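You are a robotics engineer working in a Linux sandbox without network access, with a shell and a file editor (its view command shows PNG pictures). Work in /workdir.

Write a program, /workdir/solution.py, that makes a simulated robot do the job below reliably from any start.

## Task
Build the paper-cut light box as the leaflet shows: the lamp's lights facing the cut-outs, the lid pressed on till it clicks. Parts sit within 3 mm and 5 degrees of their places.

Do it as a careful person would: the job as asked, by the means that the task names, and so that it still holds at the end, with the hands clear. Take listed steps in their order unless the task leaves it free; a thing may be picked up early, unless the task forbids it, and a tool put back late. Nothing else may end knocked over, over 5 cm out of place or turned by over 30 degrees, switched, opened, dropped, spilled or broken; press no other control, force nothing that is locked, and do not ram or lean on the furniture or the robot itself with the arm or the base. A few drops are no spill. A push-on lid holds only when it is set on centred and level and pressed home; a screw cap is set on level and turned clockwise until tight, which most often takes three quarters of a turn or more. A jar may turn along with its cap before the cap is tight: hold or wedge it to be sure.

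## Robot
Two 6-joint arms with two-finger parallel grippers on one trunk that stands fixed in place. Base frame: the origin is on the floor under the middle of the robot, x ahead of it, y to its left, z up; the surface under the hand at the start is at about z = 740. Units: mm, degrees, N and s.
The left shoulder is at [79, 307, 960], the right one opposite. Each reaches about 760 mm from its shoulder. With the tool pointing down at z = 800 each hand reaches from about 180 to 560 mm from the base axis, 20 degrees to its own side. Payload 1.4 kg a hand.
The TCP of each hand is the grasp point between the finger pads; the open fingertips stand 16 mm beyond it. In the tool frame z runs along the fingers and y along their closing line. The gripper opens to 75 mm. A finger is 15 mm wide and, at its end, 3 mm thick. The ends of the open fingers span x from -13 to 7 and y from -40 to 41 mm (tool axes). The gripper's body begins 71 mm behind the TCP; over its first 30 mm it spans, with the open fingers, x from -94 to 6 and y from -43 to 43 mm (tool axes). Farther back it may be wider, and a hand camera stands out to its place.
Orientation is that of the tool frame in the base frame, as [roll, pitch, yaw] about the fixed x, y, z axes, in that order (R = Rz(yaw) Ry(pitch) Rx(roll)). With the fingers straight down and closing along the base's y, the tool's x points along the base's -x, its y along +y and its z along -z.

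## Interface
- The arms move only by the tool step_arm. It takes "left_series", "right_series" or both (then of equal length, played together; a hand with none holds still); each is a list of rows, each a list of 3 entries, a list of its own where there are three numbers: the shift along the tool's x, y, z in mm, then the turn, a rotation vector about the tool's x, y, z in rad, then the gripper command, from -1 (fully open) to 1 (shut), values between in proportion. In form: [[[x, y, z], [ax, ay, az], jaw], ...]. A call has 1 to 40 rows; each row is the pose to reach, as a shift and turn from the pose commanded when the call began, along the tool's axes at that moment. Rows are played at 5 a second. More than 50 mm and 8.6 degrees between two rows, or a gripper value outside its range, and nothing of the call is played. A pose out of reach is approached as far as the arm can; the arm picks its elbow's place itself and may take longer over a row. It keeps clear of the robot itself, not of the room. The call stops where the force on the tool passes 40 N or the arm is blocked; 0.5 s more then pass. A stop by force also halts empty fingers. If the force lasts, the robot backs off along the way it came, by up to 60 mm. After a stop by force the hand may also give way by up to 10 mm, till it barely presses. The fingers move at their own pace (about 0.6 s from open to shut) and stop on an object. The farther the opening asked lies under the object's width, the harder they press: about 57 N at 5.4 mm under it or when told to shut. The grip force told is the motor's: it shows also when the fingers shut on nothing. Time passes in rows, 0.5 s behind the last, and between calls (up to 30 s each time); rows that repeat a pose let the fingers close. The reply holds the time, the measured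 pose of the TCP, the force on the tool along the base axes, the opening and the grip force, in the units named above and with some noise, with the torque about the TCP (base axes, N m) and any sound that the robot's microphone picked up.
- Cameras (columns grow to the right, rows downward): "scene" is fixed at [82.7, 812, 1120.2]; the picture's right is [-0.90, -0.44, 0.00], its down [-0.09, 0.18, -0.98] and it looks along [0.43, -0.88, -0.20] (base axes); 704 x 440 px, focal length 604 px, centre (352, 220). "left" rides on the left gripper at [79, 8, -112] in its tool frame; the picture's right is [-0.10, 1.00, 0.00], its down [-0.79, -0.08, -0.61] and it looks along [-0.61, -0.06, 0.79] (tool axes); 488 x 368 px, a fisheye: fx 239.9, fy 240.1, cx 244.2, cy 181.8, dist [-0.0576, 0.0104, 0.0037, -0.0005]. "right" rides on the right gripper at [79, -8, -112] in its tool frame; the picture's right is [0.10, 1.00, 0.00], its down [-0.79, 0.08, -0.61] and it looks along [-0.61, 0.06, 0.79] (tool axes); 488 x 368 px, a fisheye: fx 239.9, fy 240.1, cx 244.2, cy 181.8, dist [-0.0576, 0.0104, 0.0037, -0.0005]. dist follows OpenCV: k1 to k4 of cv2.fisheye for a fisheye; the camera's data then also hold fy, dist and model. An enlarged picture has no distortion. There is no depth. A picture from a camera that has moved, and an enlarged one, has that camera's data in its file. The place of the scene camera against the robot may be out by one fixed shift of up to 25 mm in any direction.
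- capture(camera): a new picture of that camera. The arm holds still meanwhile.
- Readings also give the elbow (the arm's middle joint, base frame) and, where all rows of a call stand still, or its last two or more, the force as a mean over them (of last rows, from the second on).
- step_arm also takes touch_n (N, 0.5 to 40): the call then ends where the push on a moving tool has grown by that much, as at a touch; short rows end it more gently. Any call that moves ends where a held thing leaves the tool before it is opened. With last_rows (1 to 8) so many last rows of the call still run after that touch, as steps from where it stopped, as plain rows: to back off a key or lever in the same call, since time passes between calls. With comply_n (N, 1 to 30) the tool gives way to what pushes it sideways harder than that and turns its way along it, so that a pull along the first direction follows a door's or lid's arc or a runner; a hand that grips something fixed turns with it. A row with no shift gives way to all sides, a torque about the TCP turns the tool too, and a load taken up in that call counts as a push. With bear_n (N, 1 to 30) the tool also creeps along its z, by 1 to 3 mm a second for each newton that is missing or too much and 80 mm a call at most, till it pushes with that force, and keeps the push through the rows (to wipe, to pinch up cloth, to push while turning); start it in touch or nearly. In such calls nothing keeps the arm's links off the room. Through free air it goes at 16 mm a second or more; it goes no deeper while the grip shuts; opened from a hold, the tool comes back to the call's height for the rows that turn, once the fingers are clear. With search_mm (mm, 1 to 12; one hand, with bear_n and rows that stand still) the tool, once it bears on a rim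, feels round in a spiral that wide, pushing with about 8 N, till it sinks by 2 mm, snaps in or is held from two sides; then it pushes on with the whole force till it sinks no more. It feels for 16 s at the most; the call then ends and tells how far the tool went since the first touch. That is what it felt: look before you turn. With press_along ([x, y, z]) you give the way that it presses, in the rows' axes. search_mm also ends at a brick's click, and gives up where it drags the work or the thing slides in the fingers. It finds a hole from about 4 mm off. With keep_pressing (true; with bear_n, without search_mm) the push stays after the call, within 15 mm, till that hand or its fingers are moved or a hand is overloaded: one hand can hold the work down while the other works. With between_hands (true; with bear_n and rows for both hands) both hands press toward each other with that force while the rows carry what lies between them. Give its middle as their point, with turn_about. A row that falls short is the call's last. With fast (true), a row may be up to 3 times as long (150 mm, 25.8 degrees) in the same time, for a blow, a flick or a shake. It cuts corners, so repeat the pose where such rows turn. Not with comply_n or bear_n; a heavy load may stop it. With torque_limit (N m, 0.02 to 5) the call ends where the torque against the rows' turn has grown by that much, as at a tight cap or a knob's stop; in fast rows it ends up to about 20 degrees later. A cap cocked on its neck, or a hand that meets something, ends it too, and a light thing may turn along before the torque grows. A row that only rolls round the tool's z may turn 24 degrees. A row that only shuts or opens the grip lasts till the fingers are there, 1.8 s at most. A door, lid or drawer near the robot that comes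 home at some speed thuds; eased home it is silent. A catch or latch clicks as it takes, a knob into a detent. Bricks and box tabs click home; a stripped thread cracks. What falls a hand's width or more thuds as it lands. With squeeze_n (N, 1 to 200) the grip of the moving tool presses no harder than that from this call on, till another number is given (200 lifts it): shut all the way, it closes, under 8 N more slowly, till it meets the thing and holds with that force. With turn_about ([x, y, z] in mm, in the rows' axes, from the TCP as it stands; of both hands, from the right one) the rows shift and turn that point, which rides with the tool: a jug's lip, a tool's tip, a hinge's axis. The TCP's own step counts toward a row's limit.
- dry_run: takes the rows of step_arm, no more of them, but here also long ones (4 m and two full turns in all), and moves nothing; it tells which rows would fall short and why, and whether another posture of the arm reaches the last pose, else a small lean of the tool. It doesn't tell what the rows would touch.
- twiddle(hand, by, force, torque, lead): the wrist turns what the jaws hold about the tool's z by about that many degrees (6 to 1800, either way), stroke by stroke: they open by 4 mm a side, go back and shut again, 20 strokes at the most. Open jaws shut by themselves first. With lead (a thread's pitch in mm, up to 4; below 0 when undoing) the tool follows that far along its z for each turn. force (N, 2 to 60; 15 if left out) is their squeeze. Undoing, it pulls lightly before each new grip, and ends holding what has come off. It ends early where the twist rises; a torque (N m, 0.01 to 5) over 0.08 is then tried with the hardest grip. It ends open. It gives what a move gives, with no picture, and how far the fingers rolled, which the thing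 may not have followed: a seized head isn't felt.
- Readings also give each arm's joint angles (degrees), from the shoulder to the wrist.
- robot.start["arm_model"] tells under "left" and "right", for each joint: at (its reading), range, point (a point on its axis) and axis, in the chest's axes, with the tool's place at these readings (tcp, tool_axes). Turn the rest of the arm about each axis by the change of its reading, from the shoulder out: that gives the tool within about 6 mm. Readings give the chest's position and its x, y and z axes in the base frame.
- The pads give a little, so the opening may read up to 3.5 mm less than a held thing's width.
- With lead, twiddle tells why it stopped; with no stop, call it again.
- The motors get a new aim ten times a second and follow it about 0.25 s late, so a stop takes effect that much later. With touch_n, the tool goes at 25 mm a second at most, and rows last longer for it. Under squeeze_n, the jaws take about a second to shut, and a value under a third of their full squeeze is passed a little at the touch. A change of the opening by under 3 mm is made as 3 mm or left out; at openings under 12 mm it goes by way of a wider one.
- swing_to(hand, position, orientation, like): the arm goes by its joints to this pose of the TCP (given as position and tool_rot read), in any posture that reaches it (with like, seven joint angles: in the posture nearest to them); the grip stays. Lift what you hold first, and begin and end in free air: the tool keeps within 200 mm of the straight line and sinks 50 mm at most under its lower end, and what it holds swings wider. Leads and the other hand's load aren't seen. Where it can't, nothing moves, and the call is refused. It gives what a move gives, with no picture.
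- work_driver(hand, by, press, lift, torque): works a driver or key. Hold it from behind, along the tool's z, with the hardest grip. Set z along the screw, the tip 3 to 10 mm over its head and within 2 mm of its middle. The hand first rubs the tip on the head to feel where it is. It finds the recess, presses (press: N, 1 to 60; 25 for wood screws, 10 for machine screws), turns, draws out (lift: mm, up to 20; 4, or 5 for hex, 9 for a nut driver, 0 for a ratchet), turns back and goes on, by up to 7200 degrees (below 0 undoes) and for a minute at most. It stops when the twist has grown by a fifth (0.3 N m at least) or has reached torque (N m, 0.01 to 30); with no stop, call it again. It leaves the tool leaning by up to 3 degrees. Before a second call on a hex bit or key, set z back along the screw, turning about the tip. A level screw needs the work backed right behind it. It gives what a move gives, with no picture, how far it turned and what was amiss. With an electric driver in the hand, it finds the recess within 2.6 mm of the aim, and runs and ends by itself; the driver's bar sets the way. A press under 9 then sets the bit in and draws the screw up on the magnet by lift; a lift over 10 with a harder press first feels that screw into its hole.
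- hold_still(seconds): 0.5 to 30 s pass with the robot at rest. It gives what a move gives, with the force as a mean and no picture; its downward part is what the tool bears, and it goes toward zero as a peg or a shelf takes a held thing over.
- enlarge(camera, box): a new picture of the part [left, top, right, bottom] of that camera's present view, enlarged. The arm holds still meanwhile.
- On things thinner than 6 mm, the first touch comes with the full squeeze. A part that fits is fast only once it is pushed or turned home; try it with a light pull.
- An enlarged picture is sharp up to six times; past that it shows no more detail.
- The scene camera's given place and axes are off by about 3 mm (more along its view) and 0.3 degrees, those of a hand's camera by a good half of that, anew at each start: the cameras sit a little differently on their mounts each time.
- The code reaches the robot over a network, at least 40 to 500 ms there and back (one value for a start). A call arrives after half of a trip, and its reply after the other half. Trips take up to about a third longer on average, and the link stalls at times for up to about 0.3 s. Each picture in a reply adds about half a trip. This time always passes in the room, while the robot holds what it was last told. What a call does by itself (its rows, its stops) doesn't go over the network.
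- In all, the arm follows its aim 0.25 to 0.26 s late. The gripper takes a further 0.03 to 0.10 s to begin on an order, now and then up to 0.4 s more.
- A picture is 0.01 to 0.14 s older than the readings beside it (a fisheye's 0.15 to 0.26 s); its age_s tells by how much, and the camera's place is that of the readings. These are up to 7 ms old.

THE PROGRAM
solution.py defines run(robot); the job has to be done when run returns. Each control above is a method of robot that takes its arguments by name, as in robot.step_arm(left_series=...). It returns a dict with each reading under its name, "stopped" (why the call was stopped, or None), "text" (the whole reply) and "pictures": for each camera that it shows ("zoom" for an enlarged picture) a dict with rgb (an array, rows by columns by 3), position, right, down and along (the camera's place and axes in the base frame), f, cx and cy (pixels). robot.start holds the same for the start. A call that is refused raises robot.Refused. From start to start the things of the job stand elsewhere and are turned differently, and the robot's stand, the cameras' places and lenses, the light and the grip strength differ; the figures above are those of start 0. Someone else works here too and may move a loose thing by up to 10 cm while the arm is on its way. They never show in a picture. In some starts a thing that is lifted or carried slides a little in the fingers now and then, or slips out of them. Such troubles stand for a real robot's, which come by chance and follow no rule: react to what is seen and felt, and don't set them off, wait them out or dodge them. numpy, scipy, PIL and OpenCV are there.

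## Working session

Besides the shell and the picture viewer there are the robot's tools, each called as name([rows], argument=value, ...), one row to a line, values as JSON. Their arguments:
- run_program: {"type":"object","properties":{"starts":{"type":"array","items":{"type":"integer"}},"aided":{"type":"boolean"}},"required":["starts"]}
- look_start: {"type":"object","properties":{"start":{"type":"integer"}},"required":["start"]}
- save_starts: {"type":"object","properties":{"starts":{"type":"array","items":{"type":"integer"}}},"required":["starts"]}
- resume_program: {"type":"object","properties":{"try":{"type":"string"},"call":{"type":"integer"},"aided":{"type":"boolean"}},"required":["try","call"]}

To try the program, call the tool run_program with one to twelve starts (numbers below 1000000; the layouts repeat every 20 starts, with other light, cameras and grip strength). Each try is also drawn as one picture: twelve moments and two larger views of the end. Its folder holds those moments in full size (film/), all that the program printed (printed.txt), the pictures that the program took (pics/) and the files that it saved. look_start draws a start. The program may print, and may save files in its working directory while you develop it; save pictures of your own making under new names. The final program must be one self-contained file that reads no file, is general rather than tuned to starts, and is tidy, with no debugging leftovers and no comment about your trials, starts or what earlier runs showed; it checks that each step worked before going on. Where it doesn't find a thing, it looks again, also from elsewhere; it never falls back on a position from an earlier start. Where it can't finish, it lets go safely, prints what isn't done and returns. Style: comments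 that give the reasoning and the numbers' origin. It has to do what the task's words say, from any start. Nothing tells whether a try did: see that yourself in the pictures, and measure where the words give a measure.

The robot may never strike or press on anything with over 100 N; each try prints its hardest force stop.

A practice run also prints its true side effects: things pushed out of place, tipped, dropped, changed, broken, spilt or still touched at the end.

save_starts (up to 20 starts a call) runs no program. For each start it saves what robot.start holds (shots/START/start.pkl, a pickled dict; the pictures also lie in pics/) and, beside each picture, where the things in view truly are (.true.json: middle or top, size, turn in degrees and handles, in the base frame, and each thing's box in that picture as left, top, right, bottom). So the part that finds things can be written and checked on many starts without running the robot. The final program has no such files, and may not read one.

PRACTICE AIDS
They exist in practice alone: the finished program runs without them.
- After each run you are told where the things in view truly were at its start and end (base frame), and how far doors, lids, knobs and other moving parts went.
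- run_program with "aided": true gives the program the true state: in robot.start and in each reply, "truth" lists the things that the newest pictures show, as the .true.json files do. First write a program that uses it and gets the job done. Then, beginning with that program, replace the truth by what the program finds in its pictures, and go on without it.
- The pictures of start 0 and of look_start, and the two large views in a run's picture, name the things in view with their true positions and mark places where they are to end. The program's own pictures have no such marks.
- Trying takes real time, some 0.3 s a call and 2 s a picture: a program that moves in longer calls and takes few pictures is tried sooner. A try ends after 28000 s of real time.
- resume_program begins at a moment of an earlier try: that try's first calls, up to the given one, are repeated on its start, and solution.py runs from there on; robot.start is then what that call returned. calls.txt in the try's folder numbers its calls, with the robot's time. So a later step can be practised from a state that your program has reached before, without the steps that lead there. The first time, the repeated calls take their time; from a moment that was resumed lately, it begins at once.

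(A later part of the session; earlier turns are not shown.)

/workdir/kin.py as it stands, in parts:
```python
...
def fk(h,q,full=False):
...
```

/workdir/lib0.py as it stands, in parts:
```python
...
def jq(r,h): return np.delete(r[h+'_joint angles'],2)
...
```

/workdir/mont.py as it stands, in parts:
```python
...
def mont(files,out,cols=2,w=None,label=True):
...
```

```bash
cd /workdir && ls -la && cat kin.py lib0.py vis0.py vis1.py t2.py mont.py
```

```text
total 92
drwxr-xr-x  7 agent agent 4096 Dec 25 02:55 .
drwxr-xr-x 22 root  root  4096 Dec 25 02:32 ..
drwxr-xr-x  2 agent agent 4096 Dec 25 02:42 __pycache__
-rw-r--r--  1 agent agent 3207 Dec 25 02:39 kin.py
-rw-r--r--  1 agent agent 1072 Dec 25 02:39 kin0.py
-rw-r--r--  1 agent agent 3139 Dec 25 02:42 lib0.py
-rw-r--r--  1 agent agent  772 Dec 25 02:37 mont.py
drwxr-xr-x  2 agent agent 4096 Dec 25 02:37 pics
-rw-r--r--  1 agent agent 3451 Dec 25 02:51 poses6.pkl
drwxr-xr-x  8 agent agent 4096 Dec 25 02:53 runs
drwxr-xr-x 22 agent agent 4096 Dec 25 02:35 shots
-rw-r--r--  1 agent agent 1061 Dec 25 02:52 solution.py
drwxr-xr-x  3 agent agent 4096 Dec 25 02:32 start0
-rw-r--r--  1 agent agent 1111 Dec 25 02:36 survey.py
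-rw-r--r--  1 agent agent  686 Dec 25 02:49 t1.py
-rw-r--r--  1 agent agent 5125 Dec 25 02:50 t2.py
-rw-r--r--  1 agent agent 1756 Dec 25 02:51 t3.py
-rw-r--r--  1 agent agent  744 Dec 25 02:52 t4.py
-rw-r--r--  1 agent agent  797 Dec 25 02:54 t5.py
-rw-r--r--  1 agent agent  430 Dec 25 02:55 t6.py
-rw-r--r--  1 agent agent 1695 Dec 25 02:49 vis0.py
-rw-r--r--  1 agent agent 3093 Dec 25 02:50 vis1.py
import numpy as np
from scipy.spatial.transform import Rotation as Ro
np.set_printoptions(precision=2,suppress=True,linewidth=200)
LO=np.array([-148,-88,2,-88,2,-118.]); HI=np.array([173,118,175,88,178,118.])
def rx(a): c,s=np.cos(a),np.sin(a); return np.array([[1,0,0],[0,c,-s],[0,s,c]])
def ry(a): c,s=np.cos(a),np.sin(a); return np.array([[c,0,s],[0,1,0],[-s,0,c]])
def rz(a): c,s=np.cos(a),np.sin(a); return np.array([[c,-s,0],[s,c,0],[0,0,1]])
R0=np.array([[0,0,1],[0,1,0],[-1,0,0.]])
L1=264.;L2=np.hypot(245,60);B=np.arctan2(60,245)
def fk(h,q,full=False):
    s=1 if h=='left' else -1
    q=np.radians(q)
    p=np.array([60,300*s,960.]); R=rz(-s*q[0]); pts=[]
    p=p+R@[20,0,0]; R=R@ry(q[1]); pts.append(p)
    p=p+R@[0,0,264]; R=R@ry(q[2]-np.pi/2); pts.append(p)
    p=p+R@[245,0,60]; R=R@ry(q[3]); pts.append(p)
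    p=p+R@[74,0,0]; R=R@rz(s*(q[4]-np.pi/2))@rx(-s*q[5]); pts.append(p)
    p=p+R@[166.3,0,-44]
    T=np.eye(4); T[:3,:3]=R@R0; T[:3,3]=p
    return (T,pts) if full else T
def ik(h,T):
    s=1 if h=='left' else -1
    R=T[:3,:3]; W=T[:3,3]-R@[44,0,166.3]-[60,300*s,960]
    phi=np.arctan2(W[1],W[0]); Rl=rz(-phi)@R@R0.T
    z=Rl[:,0]; a5=np.arcsin(np.clip(z[1],-1,1)); pit=np.arctan2(-z[2],z[0])
    M=rz(-a5)@ry(-pit)@Rl; a6=np.arctan2(M[2,1],M[1,1])
    r=np.hypot(W[0],W[1])-20-74*np.cos(pit); hh=W[2]+74*np.sin(pit)
    D=np.hypot(r,hh); slack=L1+L2-D
    c=np.clip((D*D-L1*L1-L2*L2)/(2*L1*L2),-1,1); e=np.arccos(c)
    q2=np.arctan2(r,hh)-np.arctan2(L2*np.sin(e),L1+L2*np.cos(e)); q3=e+B
    q4=pit-q2-(q3-np.pi/2)
    q=np.degrees([-s*phi,q2,q3,q4,np.pi/2+s*a5,-s*a6])
    return q,slack
def margin(h,T):
    q,sl=ik(h,T); return min(np.min(q-LO),np.min(HI-q),sl)
def pose(p,R):
    T=np.eye(4); T[:3,:3]=R; T[:3,3]=p; return T
def grip_R(theta,side):
    t=np.radians(theta); z=np.array([0,np.sin(t),-np.cos(t)]); y=np.array([side,0,0.]); return np.c_[np.cross(y,z),y,z]
if __name__=='__main__':
    import pickle
    d=pickle.load(open('shots/1/start.pkl','rb'))
    for h in('left','right'):
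        q=np.delete(d[h+'_joint angles'],2); T=fk(h,q); print(T[:3,3],d[h+'_position'],q,ik(h,T))
    for side in (1,-1): print(side,'camera side (tool x):',grip_R(0,side)[:,0])
    lay=sorted({(470,-75),(420,-25),(420,75),(520,75),(470,75),(370,-25),(520,25),(370,75),(420,25),(370,25),(320,-25),(420,125),(520,-75),(470,25),(370,-75)})
    parts=dict(snow=(20,-225,-30),fir=(-90,225,-20),vill=(-90,-225,-10),mount=(100,225,0),sky=(5,225,10),lamp=(115,-225,30))
    for bx,by in lay:
        print((bx,by))
        for n,(px,py,sx) in parts.items():
            out=''
            for h in ('left','right'):
              for side in(1,-1):
                ok=[]
                for th in range(-90,91,5):
                    R=grip_R(th,side); gy=-np.sign(th)*min(55,abs(th)*2)
                    m=min(margin(h,pose([x,y+gy,z],R)) for x,y,z in [(bx+px,by+py,840),(bx+px,by+py,870),(bx+60+sx,by,965),(bx+60+sx,by,860)])
                    if m>3: ok.append(th)
                if ok:
                    g=np.split(ok,np.where(np.diff(ok)>5)[0]+1)
                    out+=f' {h[0]}{"+" if side>0 else "-"}:'+','.join(f'{a[0]}..{a[-1]}' for a in g)
            print('   ',n,out)
import sys; sys.path.insert(0,'/workdir')
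from kin import *
import pickle
def meas(r,h): return pose(r[h+'_position'],Ro.from_euler('xyz',r[h+'_tool_rot'],degrees=True).as_matrix())
def jq(r,h): return np.delete(r[h+'_joint angles'],2)
def diff(A,B):
    "B relative to A in base axes"
    return np.r_[B[:3,3]-A[:3,3],np.degrees(Ro.from_matrix(B[:3,:3]@A[:3,:3].T).as_rotvec())]
class Bot:
    def __init__(s,robot):
        s.r=robot; s.last=robot.start; s.cmd={h:meas(robot.start,h) for h in('left','right')}; s.jaw={'left':-1,'right':-1}; s.log=[]
    def play(s,h,Ts,**kw):
        for i in range(0,len(Ts),40):
            C=np.linalg.inv(s.cmd[h]); rows=[]
            for T in Ts[i:i+40]:
                D=C@T; rows.append([D[:3,3].tolist(),Ro.from_matrix(D[:3,:3]).as_rotvec().tolist(),s.jaw[h]])
            s.last=s.r.step_arm(**{h+'_series':rows},**kw); s.cmd[h]=Ts[i:i+40][-1].copy()
            if s.last['stopped']: print('STOP',s.last['stopped']); break
        return s.last
    def line(s,h,T,step=30,ang=6,hold=1,**kw):
        A=s.cmd[h]; d=diff(A,T); n=int(max(1,np.ceil(np.linalg.norm(d[:3])/step),np.ceil(np.linalg.norm(d[3:])/ang)))
        Ts=[pose(A[:3,3]+d[:3]*k/n,Ro.from_rotvec(np.radians(d[3:])*k/n).as_matrix()@A[:3,:3]) for k in range(1,n+1)]
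        return s.play(h,Ts+[T]*hold,**kw)
    def joint(s,h,T,hold=1):
        q0=ik(h,s.cmd[h])[0]; q1=ik(h,T)[0]; n=1
        while 1:
            Ts=[fk(h,q0+(q1-q0)*k/n) for k in range(n+1)]
            ds=np.array([diff(a,b) for a,b in zip(Ts,Ts[1:])])
            if np.linalg.norm(ds[:,:3],axis=1).max()<35 and np.linalg.norm(ds[:,3:],axis=1).max()<7: break
            n+=1
        return s.play(h,Ts[1:]+[Ts[-1]]*hold)
    def show(s,h,tag=''):
        r=s.last; print(tag,h,'t',r['time_s'],'err',diff(s.cmd[h],meas(r,h)),'dq',jq(r,h)-ik(h,s.cmd[h])[0],'q',jq(r,h),'F',r[h+'_wrist_force'],'w',r[h+'_gripper_width'],r[h+'_grip_force'])
    def pic(s,c,box=None):
        r=s.r.capture(camera=c) if box is None else s.r.enlarge(camera=c,box=[float(np.clip(b,0,m)) for b,m in zip(box,(704,440,704,440) if c=="scene" else (488,368,488,368))])
        p=list(r['pictures'].values())[0]; s.log.append(dict(p,cam=c,last={k:v for k,v in s.last.items() if k!='pictures'},box=box)); return p
    def save(s): pickle.dump(s.log,open('log.pkl','wb'))
def proj(p,X):
    X=np.atleast_2d(X)-p['position']; x,y,z=X@p['right'],X@p['down'],X@p['along']
    if p.get('model')=='fisheye':
        r=np.hypot(x,y)+1e-12; t=np.arctan2(r,z); k=p['dist']; td=t*(1+k[0]*t**2+k[1]*t**4+k[2]*t**6+k[3]*t**8)
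        return np.c_[p['f']*td*x/r+p['cx'],p['fy']*td*y/r+p['cy']]
    return np.c_[p['f']*x/z+p['cx'],p['f']*y/z+p['cy']]
def campose(h,eye,at,up):
    "tool pose that puts the camera at eye, looking at 'at', picture's up towards 'up'"
    s=1 if h=='left' else -1
    Rc=np.array([[-.0975*s,.995,0],[-.7875,-.077*s,-.6115],[-.609,-.06*s,.791]]).T
    U,_,V=np.linalg.svd(Rc); Rc=U@V
    a=np.array(at,float)-eye; a/=np.linalg.norm(a); r=np.cross(a,up); r/=np.linalg.norm(r); d=np.cross(a,r)
    R=np.c_[r,d,a]@Rc.T
    return pose(np.array(eye)-R@[78.8,7.7*s,-112.5],R)
import numpy as np, cv2, pickle
from kin import *
from scipy.optimize import least_squares
def campose_of(p): 
    R=np.c_[p['right'],p['down'],p['along']]; U,_,V=np.linalg.svd(R); return pose(p['position'],U@V)
def projc(p,X):
    x,y,z=X[...,0],X[...,1],X[...,2]
    if p.get('model')=='fisheye':
        r=np.hypot(x,y)+1e-12; t=np.arctan2(r,z); k=p['dist']; t2=t*t; td=t*(1+t2*(k[0]+t2*(k[1]+t2*(k[2]+t2*k[3]))))/r
        return np.stack([p['f']*td*x+p['cx']-.5,p['fy']*td*y+p['cy']-.5],-1)
    z=np.maximum(z,1e-3)
    return np.stack([p['f']*x/z+p['cx']-.5,p['f']*y/z+p['cy']-.5],-1)
def tr(T,X): return X@T[:3,:3].T+T[:3,3]
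def ex(v): return pose(v[:3],Ro.from_rotvec(v[3:]).as_matrix())
inv=np.linalg.inv
def pnp(p,X,u,T0):
    f=lambda v:(projc(p,tr(inv(T0@ex(v)),X))-u).ravel()
    r=least_squares(f,np.zeros(6),x_scale=[1,1,1,.005,.005,.005]); return T0@ex(r.x),np.abs(r.fun).max()
def ortho(p,T,O,A,B,ra,rb,s=6,grid=10):
    a=np.arange(ra[0]*s,ra[1]*s)/s; b=np.arange(rb[0]*s,rb[1]*s)/s
    X=np.array(O,float)+a[None,:,None]*np.array(A,float)+b[:,None,None]*np.array(B,float)
    u=projc(p,tr(inv(T),X)).astype(np.float32); im=cv2.remap(p['rgb'][...,::-1].copy(),u[...,0],u[...,1],cv2.INTER_CUBIC)
    for v in range(int(np.ceil(ra[0])),int(ra[1])):
        x=int(round((v-ra[0])*s)); cv2.line(im,(x,0),(x,10 if v%5==0 else 4),(255,0,0),1)
        if v%grid==0: cv2.putText(im,str(v),(x-8,22),0,.4,(255,0,0),1); im[::4,x]=(255,0,0)
    for v in range(int(np.ceil(rb[0])),int(rb[1])):
        y=int(round((v-rb[0])*s)); cv2.line(im,(0,y),(10 if v%5==0 else 4,y),(255,0,0),1)
        if v%grid==0: cv2.putText(im,str(v),(12,y+4),0,.4,(255,0,0),1); im[y,::4]=(255,0,0)
    return im
from vis0 import *
from scipy.ndimage import map_coordinates
def box_edges(lo,hi,skip_bottom=False):
    E=[]
    for ax in range(3):
        a,b=[i for i in range(3) if i!=ax]
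        for va in (lo[a],hi[a]):
            for vb in (lo[b],hi[b]):
                p=np.zeros(3); p[a]=va; p[b]=vb; q=p.copy(); p[ax]=lo[ax]; q[ax]=hi[ax]
                if skip_bottom and p[2]==q[2]==lo[2]: continue
                E.append((p,q))
    return E
def loop(P,close=True):
    P=np.array(P,float); return [(P[i],P[(i+1)%len(P)]) for i in range(len(P) if close else len(P)-1)]
def rect(x,y,z): return loop([[-x,-y,z],[x,-y,z],[x,y,z],[-x,y,z]])
def hidden(eye,X,boxes):
    "boxes (n,2,3); eye and X in the same frame"
    if len(boxes)==0: return np.zeros(len(X),bool)
    d=(X-eye)[:,None,:]; d=np.where(np.abs(d)<1e-9,1e-9,d)
    a=(boxes[None,:,0]+.25-eye)/d; b=(boxes[None,:,1]-.25-eye)/d
    t0=np.minimum(a,b).max(-1); t1=np.maximum(a,b).min(-1)
    return ((t0<t1)&(t0<1)&(t1>0)).any(1)
def samples(E,step):
    X=[];D=[];I=[]
    for i,(p,q) in enumerate(E):
        l=np.linalg.norm(q-p); n=max(1,int(round(l/step)))
        t=(np.arange(n)+.5)/n
        X.append(p+t[:,None]*(q-p)); D.append(np.repeat(((q-p)/l)[None],n,0)); I+= [i]*n
    return np.vstack(X),np.vstack(D),np.array(I)
def feat(p):
    if 'feat' not in p:
        f=np.log(cv2.GaussianBlur(p['rgb'].astype(np.float32),(0,0),.6)+12)
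        p['feat']=np.dstack([f.mean(2),1.5*(f[...,0]-f[...,2]),1.5*(f[...,1]-.5*f[...,0]-.5*f[...,2])])
    return p['feat']
def normals(p,Xc,Dc):
    u=projc(p,Xc); t=projc(p,Xc+Dc*.5)-u; l=np.linalg.norm(t,axis=-1,keepdims=True)+1e-9; t=t/l
    return u,np.stack([-t[...,1],t[...,0]],-1),2*l[...,0]
def profile(p,u,n,R):
    s=np.arange(-R-1,R+1.01,.5); t=np.c_[n[:,1],-n[:,0]]; acc=0
    for k in(-1.2,0,1.2):
        w=(u[:,None]+s[None,:,None]*n[:,None]+k*t[:,None]).astype(np.float32)
        acc=acc+cv2.remap(feat(p),w[...,0],w[...,1],cv2.INTER_CUBIC,borderMode=cv2.BORDER_REPLICATE)/3
    return s[1:-1],np.linalg.norm(acc[:,2:]-acc[:,:-2],axis=-1)
def find(p,u,n,R):
    s,g=profile(p,u,n,R); c=g[:,1:-1]; pk=(c>=g[:,:-2])&(c>g[:,2:])
    sc=np.where(pk,np.minimum(c,.25)*np.exp(-.5*(s[1:-1]/(R*.7))**2),0); k=sc.argmax(1); i=np.arange(len(u))
    a,b,d=g[i,k],g[i,k+1],g[i,k+2]; off=s[k+1]+.25*(a-d)/np.minimum(a-2*b+d,-1e-6)
    return off,np.where(sc[i,k]>0,b,0)
def oriented(p,sig):
    key=('or',sig)
    if key not in p:
        f=feat(p); gx=cv2.Sobel(f,-1,1,0,scale=1/8); gy=cv2.Sobel(f,-1,0,1,scale=1/8)
        xx=(gx*gx).sum(2); yy=(gy*gy).sum(2); xy=(gx*gy).sum(2); out=[]
        for k in range(12):
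            a=2*k*np.pi/12; g=np.sqrt(np.maximum((xx-yy)*np.cos(a)+2*xy*np.sin(a),0))
            g=np.clip(g/.12,0,1); g=cv2.GaussianBlur(g,(0,0),sig)
            out.append(g-cv2.GaussianBlur(g,(0,0),4*sig))
        p[key]=np.array(out)
    return p[key]
def inside(p,u,m=3):
    H,W=p['rgb'].shape[:2]; ok=(u[...,0]>m)&(u[...,0]<W-1-m)&(u[...,1]>m)&(u[...,1]<H-1-m)
    if p.get('model')=='fisheye': ok&=np.hypot(u[...,0]-p['cx'],u[...,1]-p['cy'])<235
    return ok
from vis1 import *
from mont import mont
L=pickle.load(open('runs/006_start12/log.pkl','rb'))
PAR=dict(ys=70.3,xf=42.,xb=42.,yr=65.3,x0=-35.5,pitch=13.,sw=3.,cw=2.,zc=104.,zr=108.,fl=6.,wy=60.,w0=16.,w1=92.)
def frame_model(P):
    g=type('P',(),P)
    E=rect(48,78,116)+loop([[-g.xf,-g.ys,116],[g.xb,-g.ys,116],[g.xb,g.ys,116],[-g.xf,g.ys,116]])+rect(48,78,0)
    E+=[(np.array([x,y,0.]),np.array([x,y,116.])) for x in(-48,48) for y in(-78,78)]
    for x in(-48,-g.xf): E+=loop([[x,-g.wy,g.w0],[x,g.wy,g.w0],[x,g.wy,g.w1],[x,-g.wy,g.w1]])
    B=[[[-48,-78,0],[48,-g.ys,116]],[[-48,g.ys,0],[48,78,116]],[[g.xb,-78,0],[48,78,116]],[[-48,-78,0],[48,78,g.fl]],
       [[-48,-78,0],[-g.xf,78,g.w0]],[[-48,-78,g.w1],[-g.xf,78,116]],[[-48,-78,0],[-g.xf,-g.wy,116]],[[-48,g.wy,0],[-g.xf,78,116]]]
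    c=g.x0+g.pitch*np.arange(5); lo=np.r_[-g.xf,c+g.sw/2]; hi=np.r_[c-g.sw/2,25]
    for s in(-1,1):
        for i,(a,b) in enumerate(zip(lo,hi)):
            y=s*g.yr
            B.append([[a,min(y,s*72),0],[b,max(y,s*72),g.zc]])
            if i: E.append((np.array([a,y,g.fl]),np.array([a,y,g.zc])))
            E.append((np.array([b,y,g.fl]),np.array([b,y,g.zc])))
            if 0<i<5: E+=loop([[a+g.cw,y,g.zr],[b-g.cw,y,g.zr],[b-g.cw,s*g.ys,g.zr],[a+g.cw,s*g.ys,g.zr]])
    return E,np.array(B,float)
HOLD=[(-40,-225),(-150,225),(-150,-225),(40,225),(-55,225),(55,-225)]
def rest_model():
    E=loop([[-210,-350,0],[90,-350,0],[90,350,0],[-210,350,0]]); B=[]
    for i,(x,y) in enumerate(HOLD):
        t,w,h=(7.5,69,98) if i==5 else (1,69.5,100)
        lo,hi=np.array([x-t,y-w,0.]),np.array([x+t,y+w,h]); E+=box_edges(lo,hi,True); B.append([lo,hi])
    return E,np.array(B)
def model(P):
    a,b=frame_model(P); c,d=rest_model(); return a+c,np.vstack([b,d])
def dark(p,u):
    im=p['rgb'].astype(int); m=((im.max(2)<95)&(im.max(2)-im.min(2)<16)).astype(np.uint8)
    m=cv2.dilate(cv2.morphologyEx(m,cv2.MORPH_OPEN,np.ones((9,9))),np.ones((7,7))); k=np.clip(u.round().astype(int),0,[im.shape[1]-1,im.shape[0]-1]); return m[k[:,1],k[:,0]]>0
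def coarse(p,T,X,D,B,n=12):
    v=~hidden(T[:3,3],X,B); X,D=X[v],D[v]; Xc=tr(inv(T),X); Dc=D@T[:3,:3]
    G=oriented(p,2.); res=[]
    u,nn,l=normals(p,Xc,Dc); ok=inside(p,u,-20)&(Xc[:,2]>0); Xc,Dc=Xc[ok],Dc[ok]; o=np.round(np.arctan2(nn[ok,1],nn[ok,0])/np.pi*12).astype(int)%12; w=np.minimum(l[ok],1.5)
    r=np.radians(np.array([(a,b,c) for a in np.arange(-8,8.1,.7) for b in np.arange(-8,8.1,.7) for c in np.arange(-7.5,7.6,1.5)]))
    Rs=Ro.from_rotvec(r).as_matrix(); sc=[]
    for k in range(0,len(Rs),500):
        u=projc(p,np.einsum('nj,kji->kni',Xc,Rs[k:k+500])); ok=inside(p,u); ui=np.where(ok[...,None],u,0).round().astype(int)
        sc.append((G[o[None],ui[...,1],ui[...,0]]*ok*w).sum(1))
    sc=np.concatenate(sc); out=[]
    for _ in range(n):
        k=sc.argmax(); out.append(T@pose([0,0,0],Rs[k])); sc[np.linalg.norm((r-r[k])*[1,1,.5],axis=1)<np.radians(1.3)]=-1e9
    return out
def meas_edges(p,T,X,D,B,R):
    Xc=tr(inv(T),X); u,n,l=normals(p,Xc,D@T[:3,:3]); ok=inside(p,u)&(Xc[:,2]>10)&~hidden(T[:3,3],X,B)&~dark(p,u)
    i=np.where(ok)[0]
    if len(i)==0: return i,u[i],n[i],np.zeros(0),np.zeros(0)
    off,g=find(p,u[i],n[i],R); return i,u[i]+off[:,None]*n[i],n[i],np.clip((g-.02)/.06,0,1)*np.minimum(l[i]/p['f']*240,1),off
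def refine(ps,T,X,D,B,Rs=(6,4,3,2,2)):
    for R in Rs:
        H=np.diag([1/400]*3+[100.]*3); b=np.zeros(6); M=[(p,*meas_edges(p,T,X,D,B,R*(p['f']/240)**.6)) for p in ps]; v=np.zeros(6)
        for it in range(3):
            A=H.copy(); b=-H@v
            for p,i,m,n,w,off in M:
                if len(i)==0: continue
                f=lambda v:((projc(p,tr(inv(T@ex(v)),X[i]))-m)*n).sum(1)
                r=f(v); st=np.diag([.1]*3+[1e-3]*3); J=np.array([(f(v+d)-r)/d.sum() for d in st]).T
                ww=w/(1+(r/(R*.25*(p['f']/240)**.6))**2)*(240/p['f'])**.6; A+=J.T@(J*ww[:,None]); b-=J.T@(ww*r)
            v=v+np.linalg.solve(A,b)
        T=T@ex(v)
    return T,sum((w*np.exp(-.5*(off/.7)**2)).sum() for p,i,m,n,w,off in M)
def draw(p,T,X,D,B,s=2):
    im=cv2.resize(p['rgb'][...,::-1],None,fx=s,fy=s,interpolation=cv2.INTER_CUBIC); i,m,n,w,off=meas_edges(p,T,X,D,B,2)
    for a,ww,o in zip(projc(p,tr(inv(T),X[i])),w,off): cv2.circle(im,tuple(((a+.5)*s).astype(int)),1,(0,255,0) if ww>.1 and abs(o)<.8 else (0,0,255),-1)
    return im
if __name__=='__main__':
    E,B=model(PAR); X,D,I=samples(E,4); X2,D2,_=samples(E,12)
    groups=[]
    for k,p in enumerate(L):
        if p['cam']=='scene': continue
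        if p['box'] is None: groups.append([k])
        else: groups[-1].append(k)
    ims=[]; out={}
    for g in groups:
        p=L[g[0]]; F=pose([430,-25,748],np.eye(3)); T0=inv(F)@campose_of(p)
        c=[refine([p],T,X,D,B) for T in coarse(p,T0,X2,D2,B,6)]; c.sort(key=lambda a:-a[1]); T=c[0][0]
        T,s=refine([L[k] for k in g],T,X,D,B,(3,2,2)); out[tuple(g)]=T
        print(g,p['cam'],np.round([a[1] for a in c]),T[:3,3]-T0[:3,3],np.degrees(Ro.from_matrix(T[:3,:3]@T0[:3,:3].T).as_rotvec()))
        ims.append(draw(p,T,X,D,B,1))
    pickle.dump(out,open('poses6.pkl','wb')); mont(ims[:12],'pics/m1.png',4)
import sys, cv2, numpy as np
def mont(files,out,cols=2,w=None,label=True):
    ims=[cv2.imread(f) if isinstance(f,str) else f for f in files]
    if w: ims=[cv2.resize(i,(w,int(i.shape[0]*w/i.shape[1])),interpolation=cv2.INTER_CUBIC if w>i.shape[1] else cv2.INTER_AREA) for i in ims]
    H=max(i.shape[0] for i in ims); W=max(i.shape[1] for i in ims)
    rows=(len(ims)+cols-1)//cols
    g=np.zeros((rows*H,cols*W,3),np.uint8)
    for k,i in enumerate(ims):
        r,c=divmod(k,cols); g[r*H:r*H+i.shape[0],c*W:c*W+i.shape[1]]=i
        if label and isinstance(files[k],str): cv2.putText(g,files[k].split('/')[-1][:-4],(c*W+3,r*H+12),0,.45,(0,255,255),1)
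    cv2.imwrite(out,g)
if __name__=='__main__':
    mont(sys.argv[4:],sys.argv[1],int(sys.argv[2]),int(sys.argv[3]))
```

```bash
cd /workdir && cat solution.py; ls runs/* | head -100; ls shots/0 shots/0/pics; cat shots/0/pics/*left*.true.json | head -150
```

```text
import sys,time; sys.path.insert(0,'/workdir')
from lib0 import *
def run(robot):
    b=Bot(robot); t0=time.time()
    park={'left':fk('left',[-20,0,95,80,90,0]),'right':fk('right',[-20,0,95,80,90,0])}
    h='left'; s=robot.start['pictures']['scene']
    # finger profile
    b.joint('right',park['right'])
    for jaw,yaw in ((1,0),(-1,0),(1,80),(-.2,80)):
        b.jaw[h]=jaw; R=rz(np.radians(yaw+15))@ry(np.radians(-20))@np.diag([-1,1,-1.]) if yaw==0 else rz(np.radians(-75))@ry(np.radians(20))@np.diag([-1,1,-1.])
        T=pose([330,250,950],R); print(margin(h,T)); b.joint(h,T,hold=4); b.show(h)
        u=proj(s,T[:3,3]+R@[-30,0,-50])[0]; b.pic('scene',[u[0]-160,u[1]-100,u[0]+160,u[1]+100]); b.pic(h)
    b.joint(h,park[h]); b.save()
    h='right'; b.joint(h,pose([430,-60,990],grip_R(35,1))); q0=ik(h,b.cmd[h])[0]; st=[]
    for k in list(np.arange(1,3.5,.06))+list(np.arange(1.5,-1.5,-.06)):
        b.play(h,[fk(h,q0+k)]); q=ik(h,meas(b.last,h))[0]; st.append(np.r_[k,q-q0,jq(b.last,h)-q0])
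    np.save('stair.npy',st); print('real',time.time()-t0)
runs/002_start1:
pics

runs/003_start1:
calls.txt
film
film.png
pics
printed.txt
solution.py

runs/004_start12:
calls.txt
film
film.png
pics
printed.txt
solution.py

runs/005_start12:
calls.txt
film
film.png
log.pkl
pics
printed.txt
solution.py

runs/006_start12:
calls.txt
film
film.png
log.pkl
pics
printed.txt
solution.py
stair.npy

runs/007_start12:
calls.txt
film
film.png
log.pkl
pics
printed.txt
solution.py
stair.npy
shots/0:
pics
start.pkl

shots/0/pics:
000_left.json
000_left.png
000_left.true.json
000_right.json
000_right.png
000_right.true.json
000_scene.json
000_scene.png
000_scene.true.json
{"time_s": 0.0, "things": [{"name": "snowman cut-out", "centre": [490.0, -300.0, 798.0], "size": [139.0, 2.0, 100.0], "yaw": -90.0, "tilt": 0, "foot_top_z": [748.0, 848.0], "box": [-8, 189, 29, 223]}, {"name": "fir tree cut-out", "centre": [380.0, 150.0, 798.0], "size": [139.0, 2.0, 100.0], "yaw": -90.0, "tilt": 0, "foot_top_z": [748.0, 848.0], "box": [56, 130, 135, 173]}, {"name": "village cut-out", "centre": [380.0, -300.0, 798.0], "size": [139.0, 2.0, 100.0], "yaw": -90.0, "tilt": 0, "foot_top_z": [748.0, 848.0], "box": [-14, 161, 10, 187]}, {"name": "mountain cut-out", "centre": [570.0, 150.0, 798.0], "size": [139.0, 2.0, 100.0], "yaw": -90.0, "tilt": 0, "foot_top_z": [748.0, 848.0], "box": [97, 207, 136, 245]}, {"name": "night sky cut-out", "centre": [475.0, 150.0, 798.0], "size": [139.0, 2.0, 100.0], "yaw": -90.0, "tilt": 0, "foot_top_z": [748.0, 848.0], "box": [77, 173, 150, 216]}, {"name": "battery lamp panel", "centre": [585.0, -300.0, 797.0], "size": [138.0, 15.0, 98.0], "yaw": -90.0, "tilt": 0, "foot_top_z": [748.0, 846.0], "box": [6, 209, 34, 243]}, {"name": "light box lid", "centre": [384.0, -117.0, 767.0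], "size": [156.0, 96.0, 38.0], "yaw": 53.0, "tilt": 0, "foot_top_z": [748.0, 786.0], "box": [5, 120, 54, 185]}, {"name": "light box board", "centre": [470.0, -75.0, 753.0], "size": [700.0, 300.0, 26.0], "yaw": -90.0, "tilt": 0, "foot_top_z": [740.0, 766.0], "box": [-13, 91, 194, 237]}, {"name": "light box frame", "centre": [530.0, -75.0, 806.0], "size": [156.0, 96.0, 116.0], "yaw": -90.0, "tilt": 0, "foot_top_z": [748.0, 864.0], "box": [18, 183, 95, 255]}]}
```

View /workdir/start0/pics/000_scene.png

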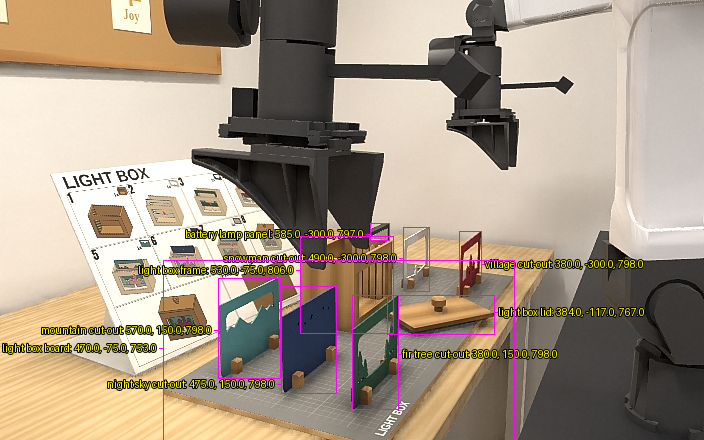

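```bash
cd /workdir && python3 -c "
import pickle,cv2,numpy as np
from mont import mont
L=pickle.load(open('runs/006_start12/log.pkl','rb'))
print([(i,p['cam'],p['box'] is not None) for i,p in enumerate(L)])
ims=[p['rgb'][...,::-1] for p in L if p['box'] is None and p['cam']!='scene']
mont(ims[:12],'pics/m1.png',3)
"
```

```text
[(0, 'right', False), (1, 'right', True), (2, 'right', True), (3, 'right', True), (4, 'right', False), (5, 'right', True), (6, 'right', True), (7, 'right', False), (8, 'right', True), (9, 'right', True), (10, 'right', True), (11, 'right', True), (12, 'right', False), (13, 'right', True), (14, 'right', True), (15, 'right', False), (16, 'right', True), (17, 'right', True), (18, 'right', False), (19, 'right', True), (20, 'right', False), (21, 'left', False), (22, 'left', True), (23, 'left', False), (24, 'left', True), (25, 'left', True), (26, 'left', False), (27, 'left', True), (28, 'left', True), (29, 'left', True), (30, 'left', True), (31, 'left', False), (32, 'left', True), (33, 'left', True), (34, 'left', False), (35, 'scene', True), (36, 'scene', True), (37, 'scene', True), (38, 'scene', True), (39, 'scene', True), (40, 'scene', True), (41, 'right', False), (42, 'right', False), (43, 'right', False), (44, 'right', False), (45, 'right', False), (46, 'right', False), (47, 'right', False), (48, 'right', False)]
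```

View /workdir/pics/m1.png

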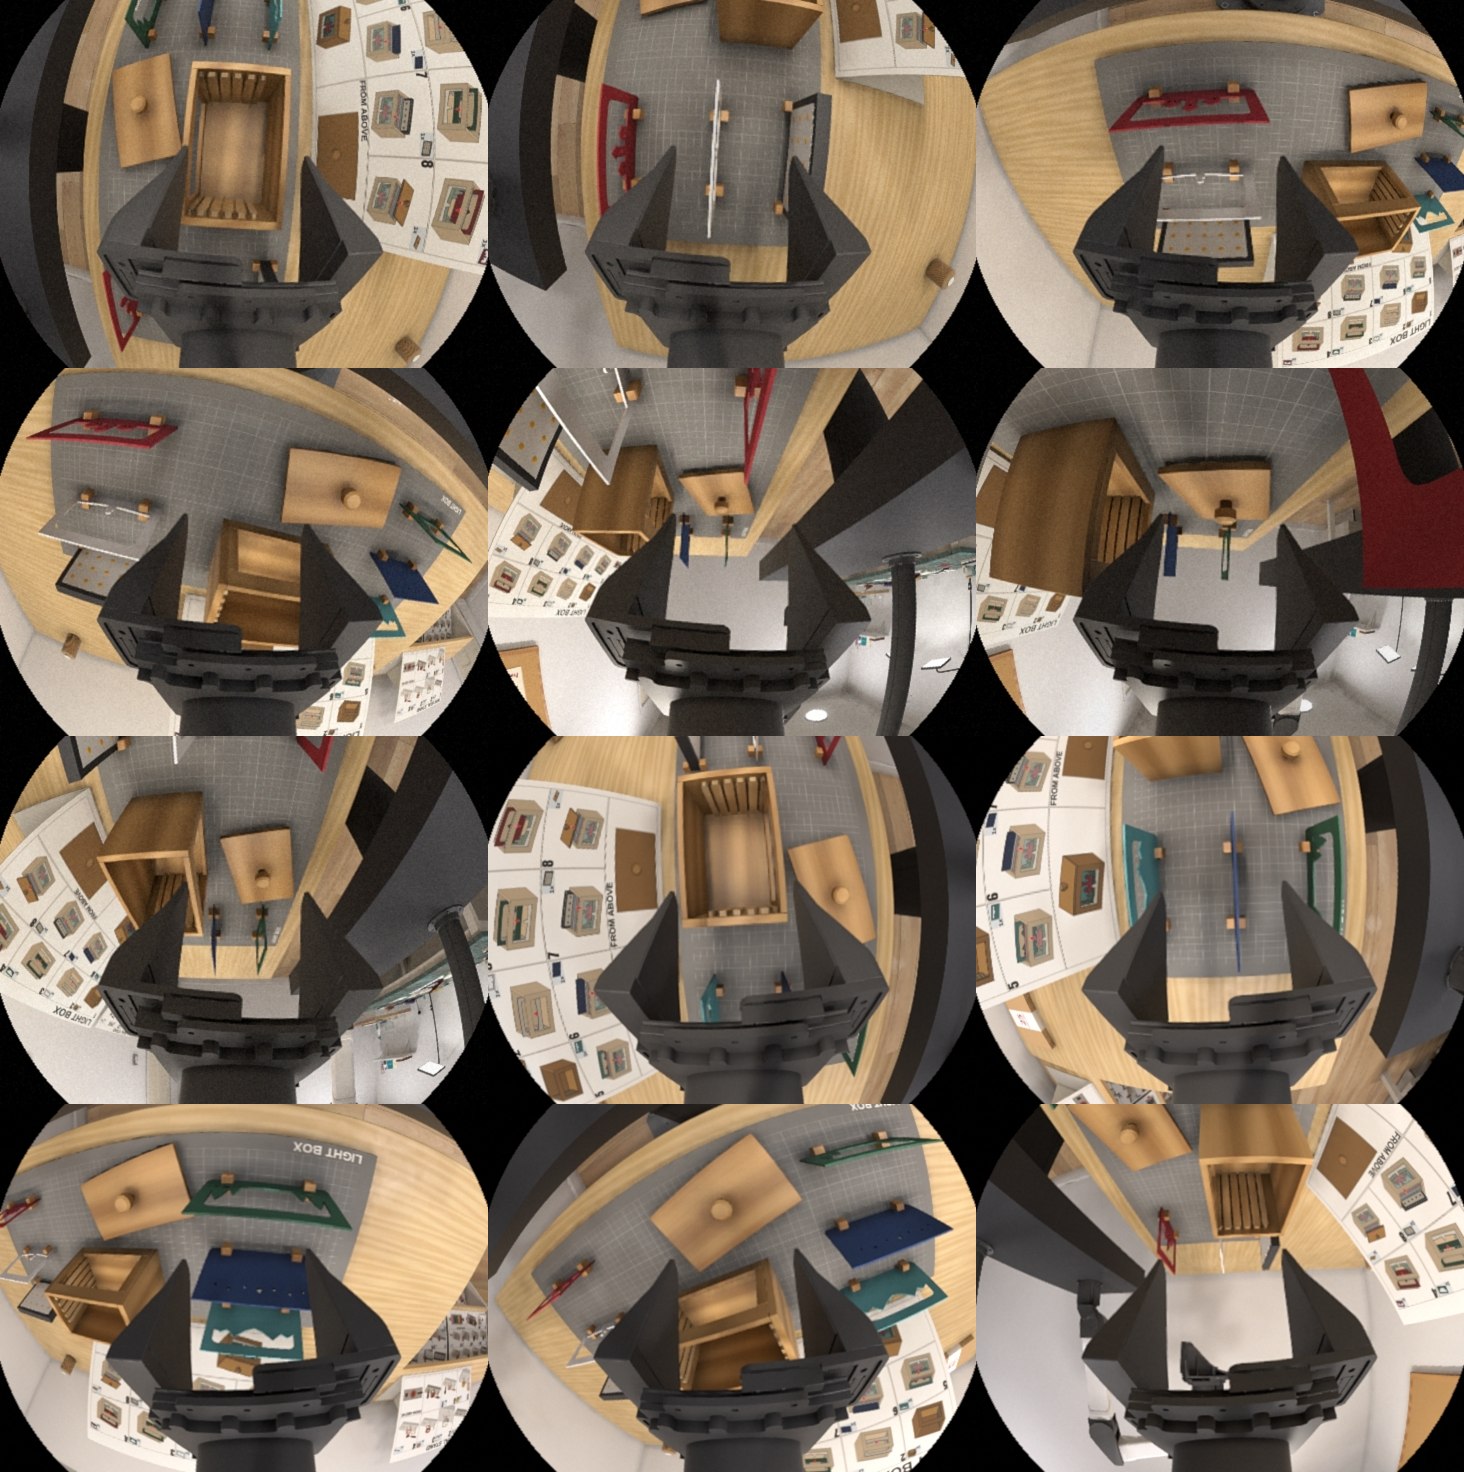

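```bash
cd /workdir && python3 -c "
import pickle,json,glob,numpy as np,cv2
from lib0 import *
from mont import mont
ims=[]
for s in range(20):
    d=pickle.load(open(f'shots/{s}/start.pkl','rb'))
    T={}
    for f in glob.glob(f'shots/{s}/pics/*.true.json'):
        for t in json.load(open(f))['things']: T[t['name']]=t
    b=np.array(T['light box board']['centre'])
    e=[np.linalg.norm(fk(h,jq(d,h))[:3,3]-d[h+'_position']) for h in('left','right')]
    print(s,b,d['chest position'],np.round(e,1),d['left_position'],d['right_position'],'lid',np.array(T['light box lid']['centre'])-b,T['light box lid']['yaw'],'fr',np.array(T['light box frame']['centre'])-b,len(T))
    ims.append(d['pictures']['scene']['rgb'][...,::-1])
print(d.keys()); print({k:v for k,v in d['pictures']['left'].items() if k!='rgb'})
mont(ims,'pics/m1.png',4,420)
"
```

```text
0 [470. -75. 753.] [-0.1, -0.0, 960.1] [0.1 0.2] [300.0, 402.4, 1002.8] [307.9, -246.2, 1004.5] lid [-86. -42.  14.] 53.0 fr [60.  0. 53.] 9
1 [420. -25. 753.] [0.1, 0.0, 960.0] [0.2 0.2] [265.9, 62.6, 1006.2] [228.8, -503.3, 1003.0] lid [-100.  -60.   14.] -161.0 fr [60.  0. 53.] 9
2 [420.  75. 753.] [0.1, 0.1, 960.0] [0.3 0.5] [303.9, 140.4, 1005.1] [271.7, -448.1, 1000.9] lid [-107.  -17.   14.] 91.0 fr [60.  0. 53.] 10Traceback (most recent call last):
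  File "<string>", line 11, in <module>
    b=np.array(T['light box board']['centre'])
               ~^^^^^^^^^^^^^^^^^^^
KeyError: 'light box board'
```

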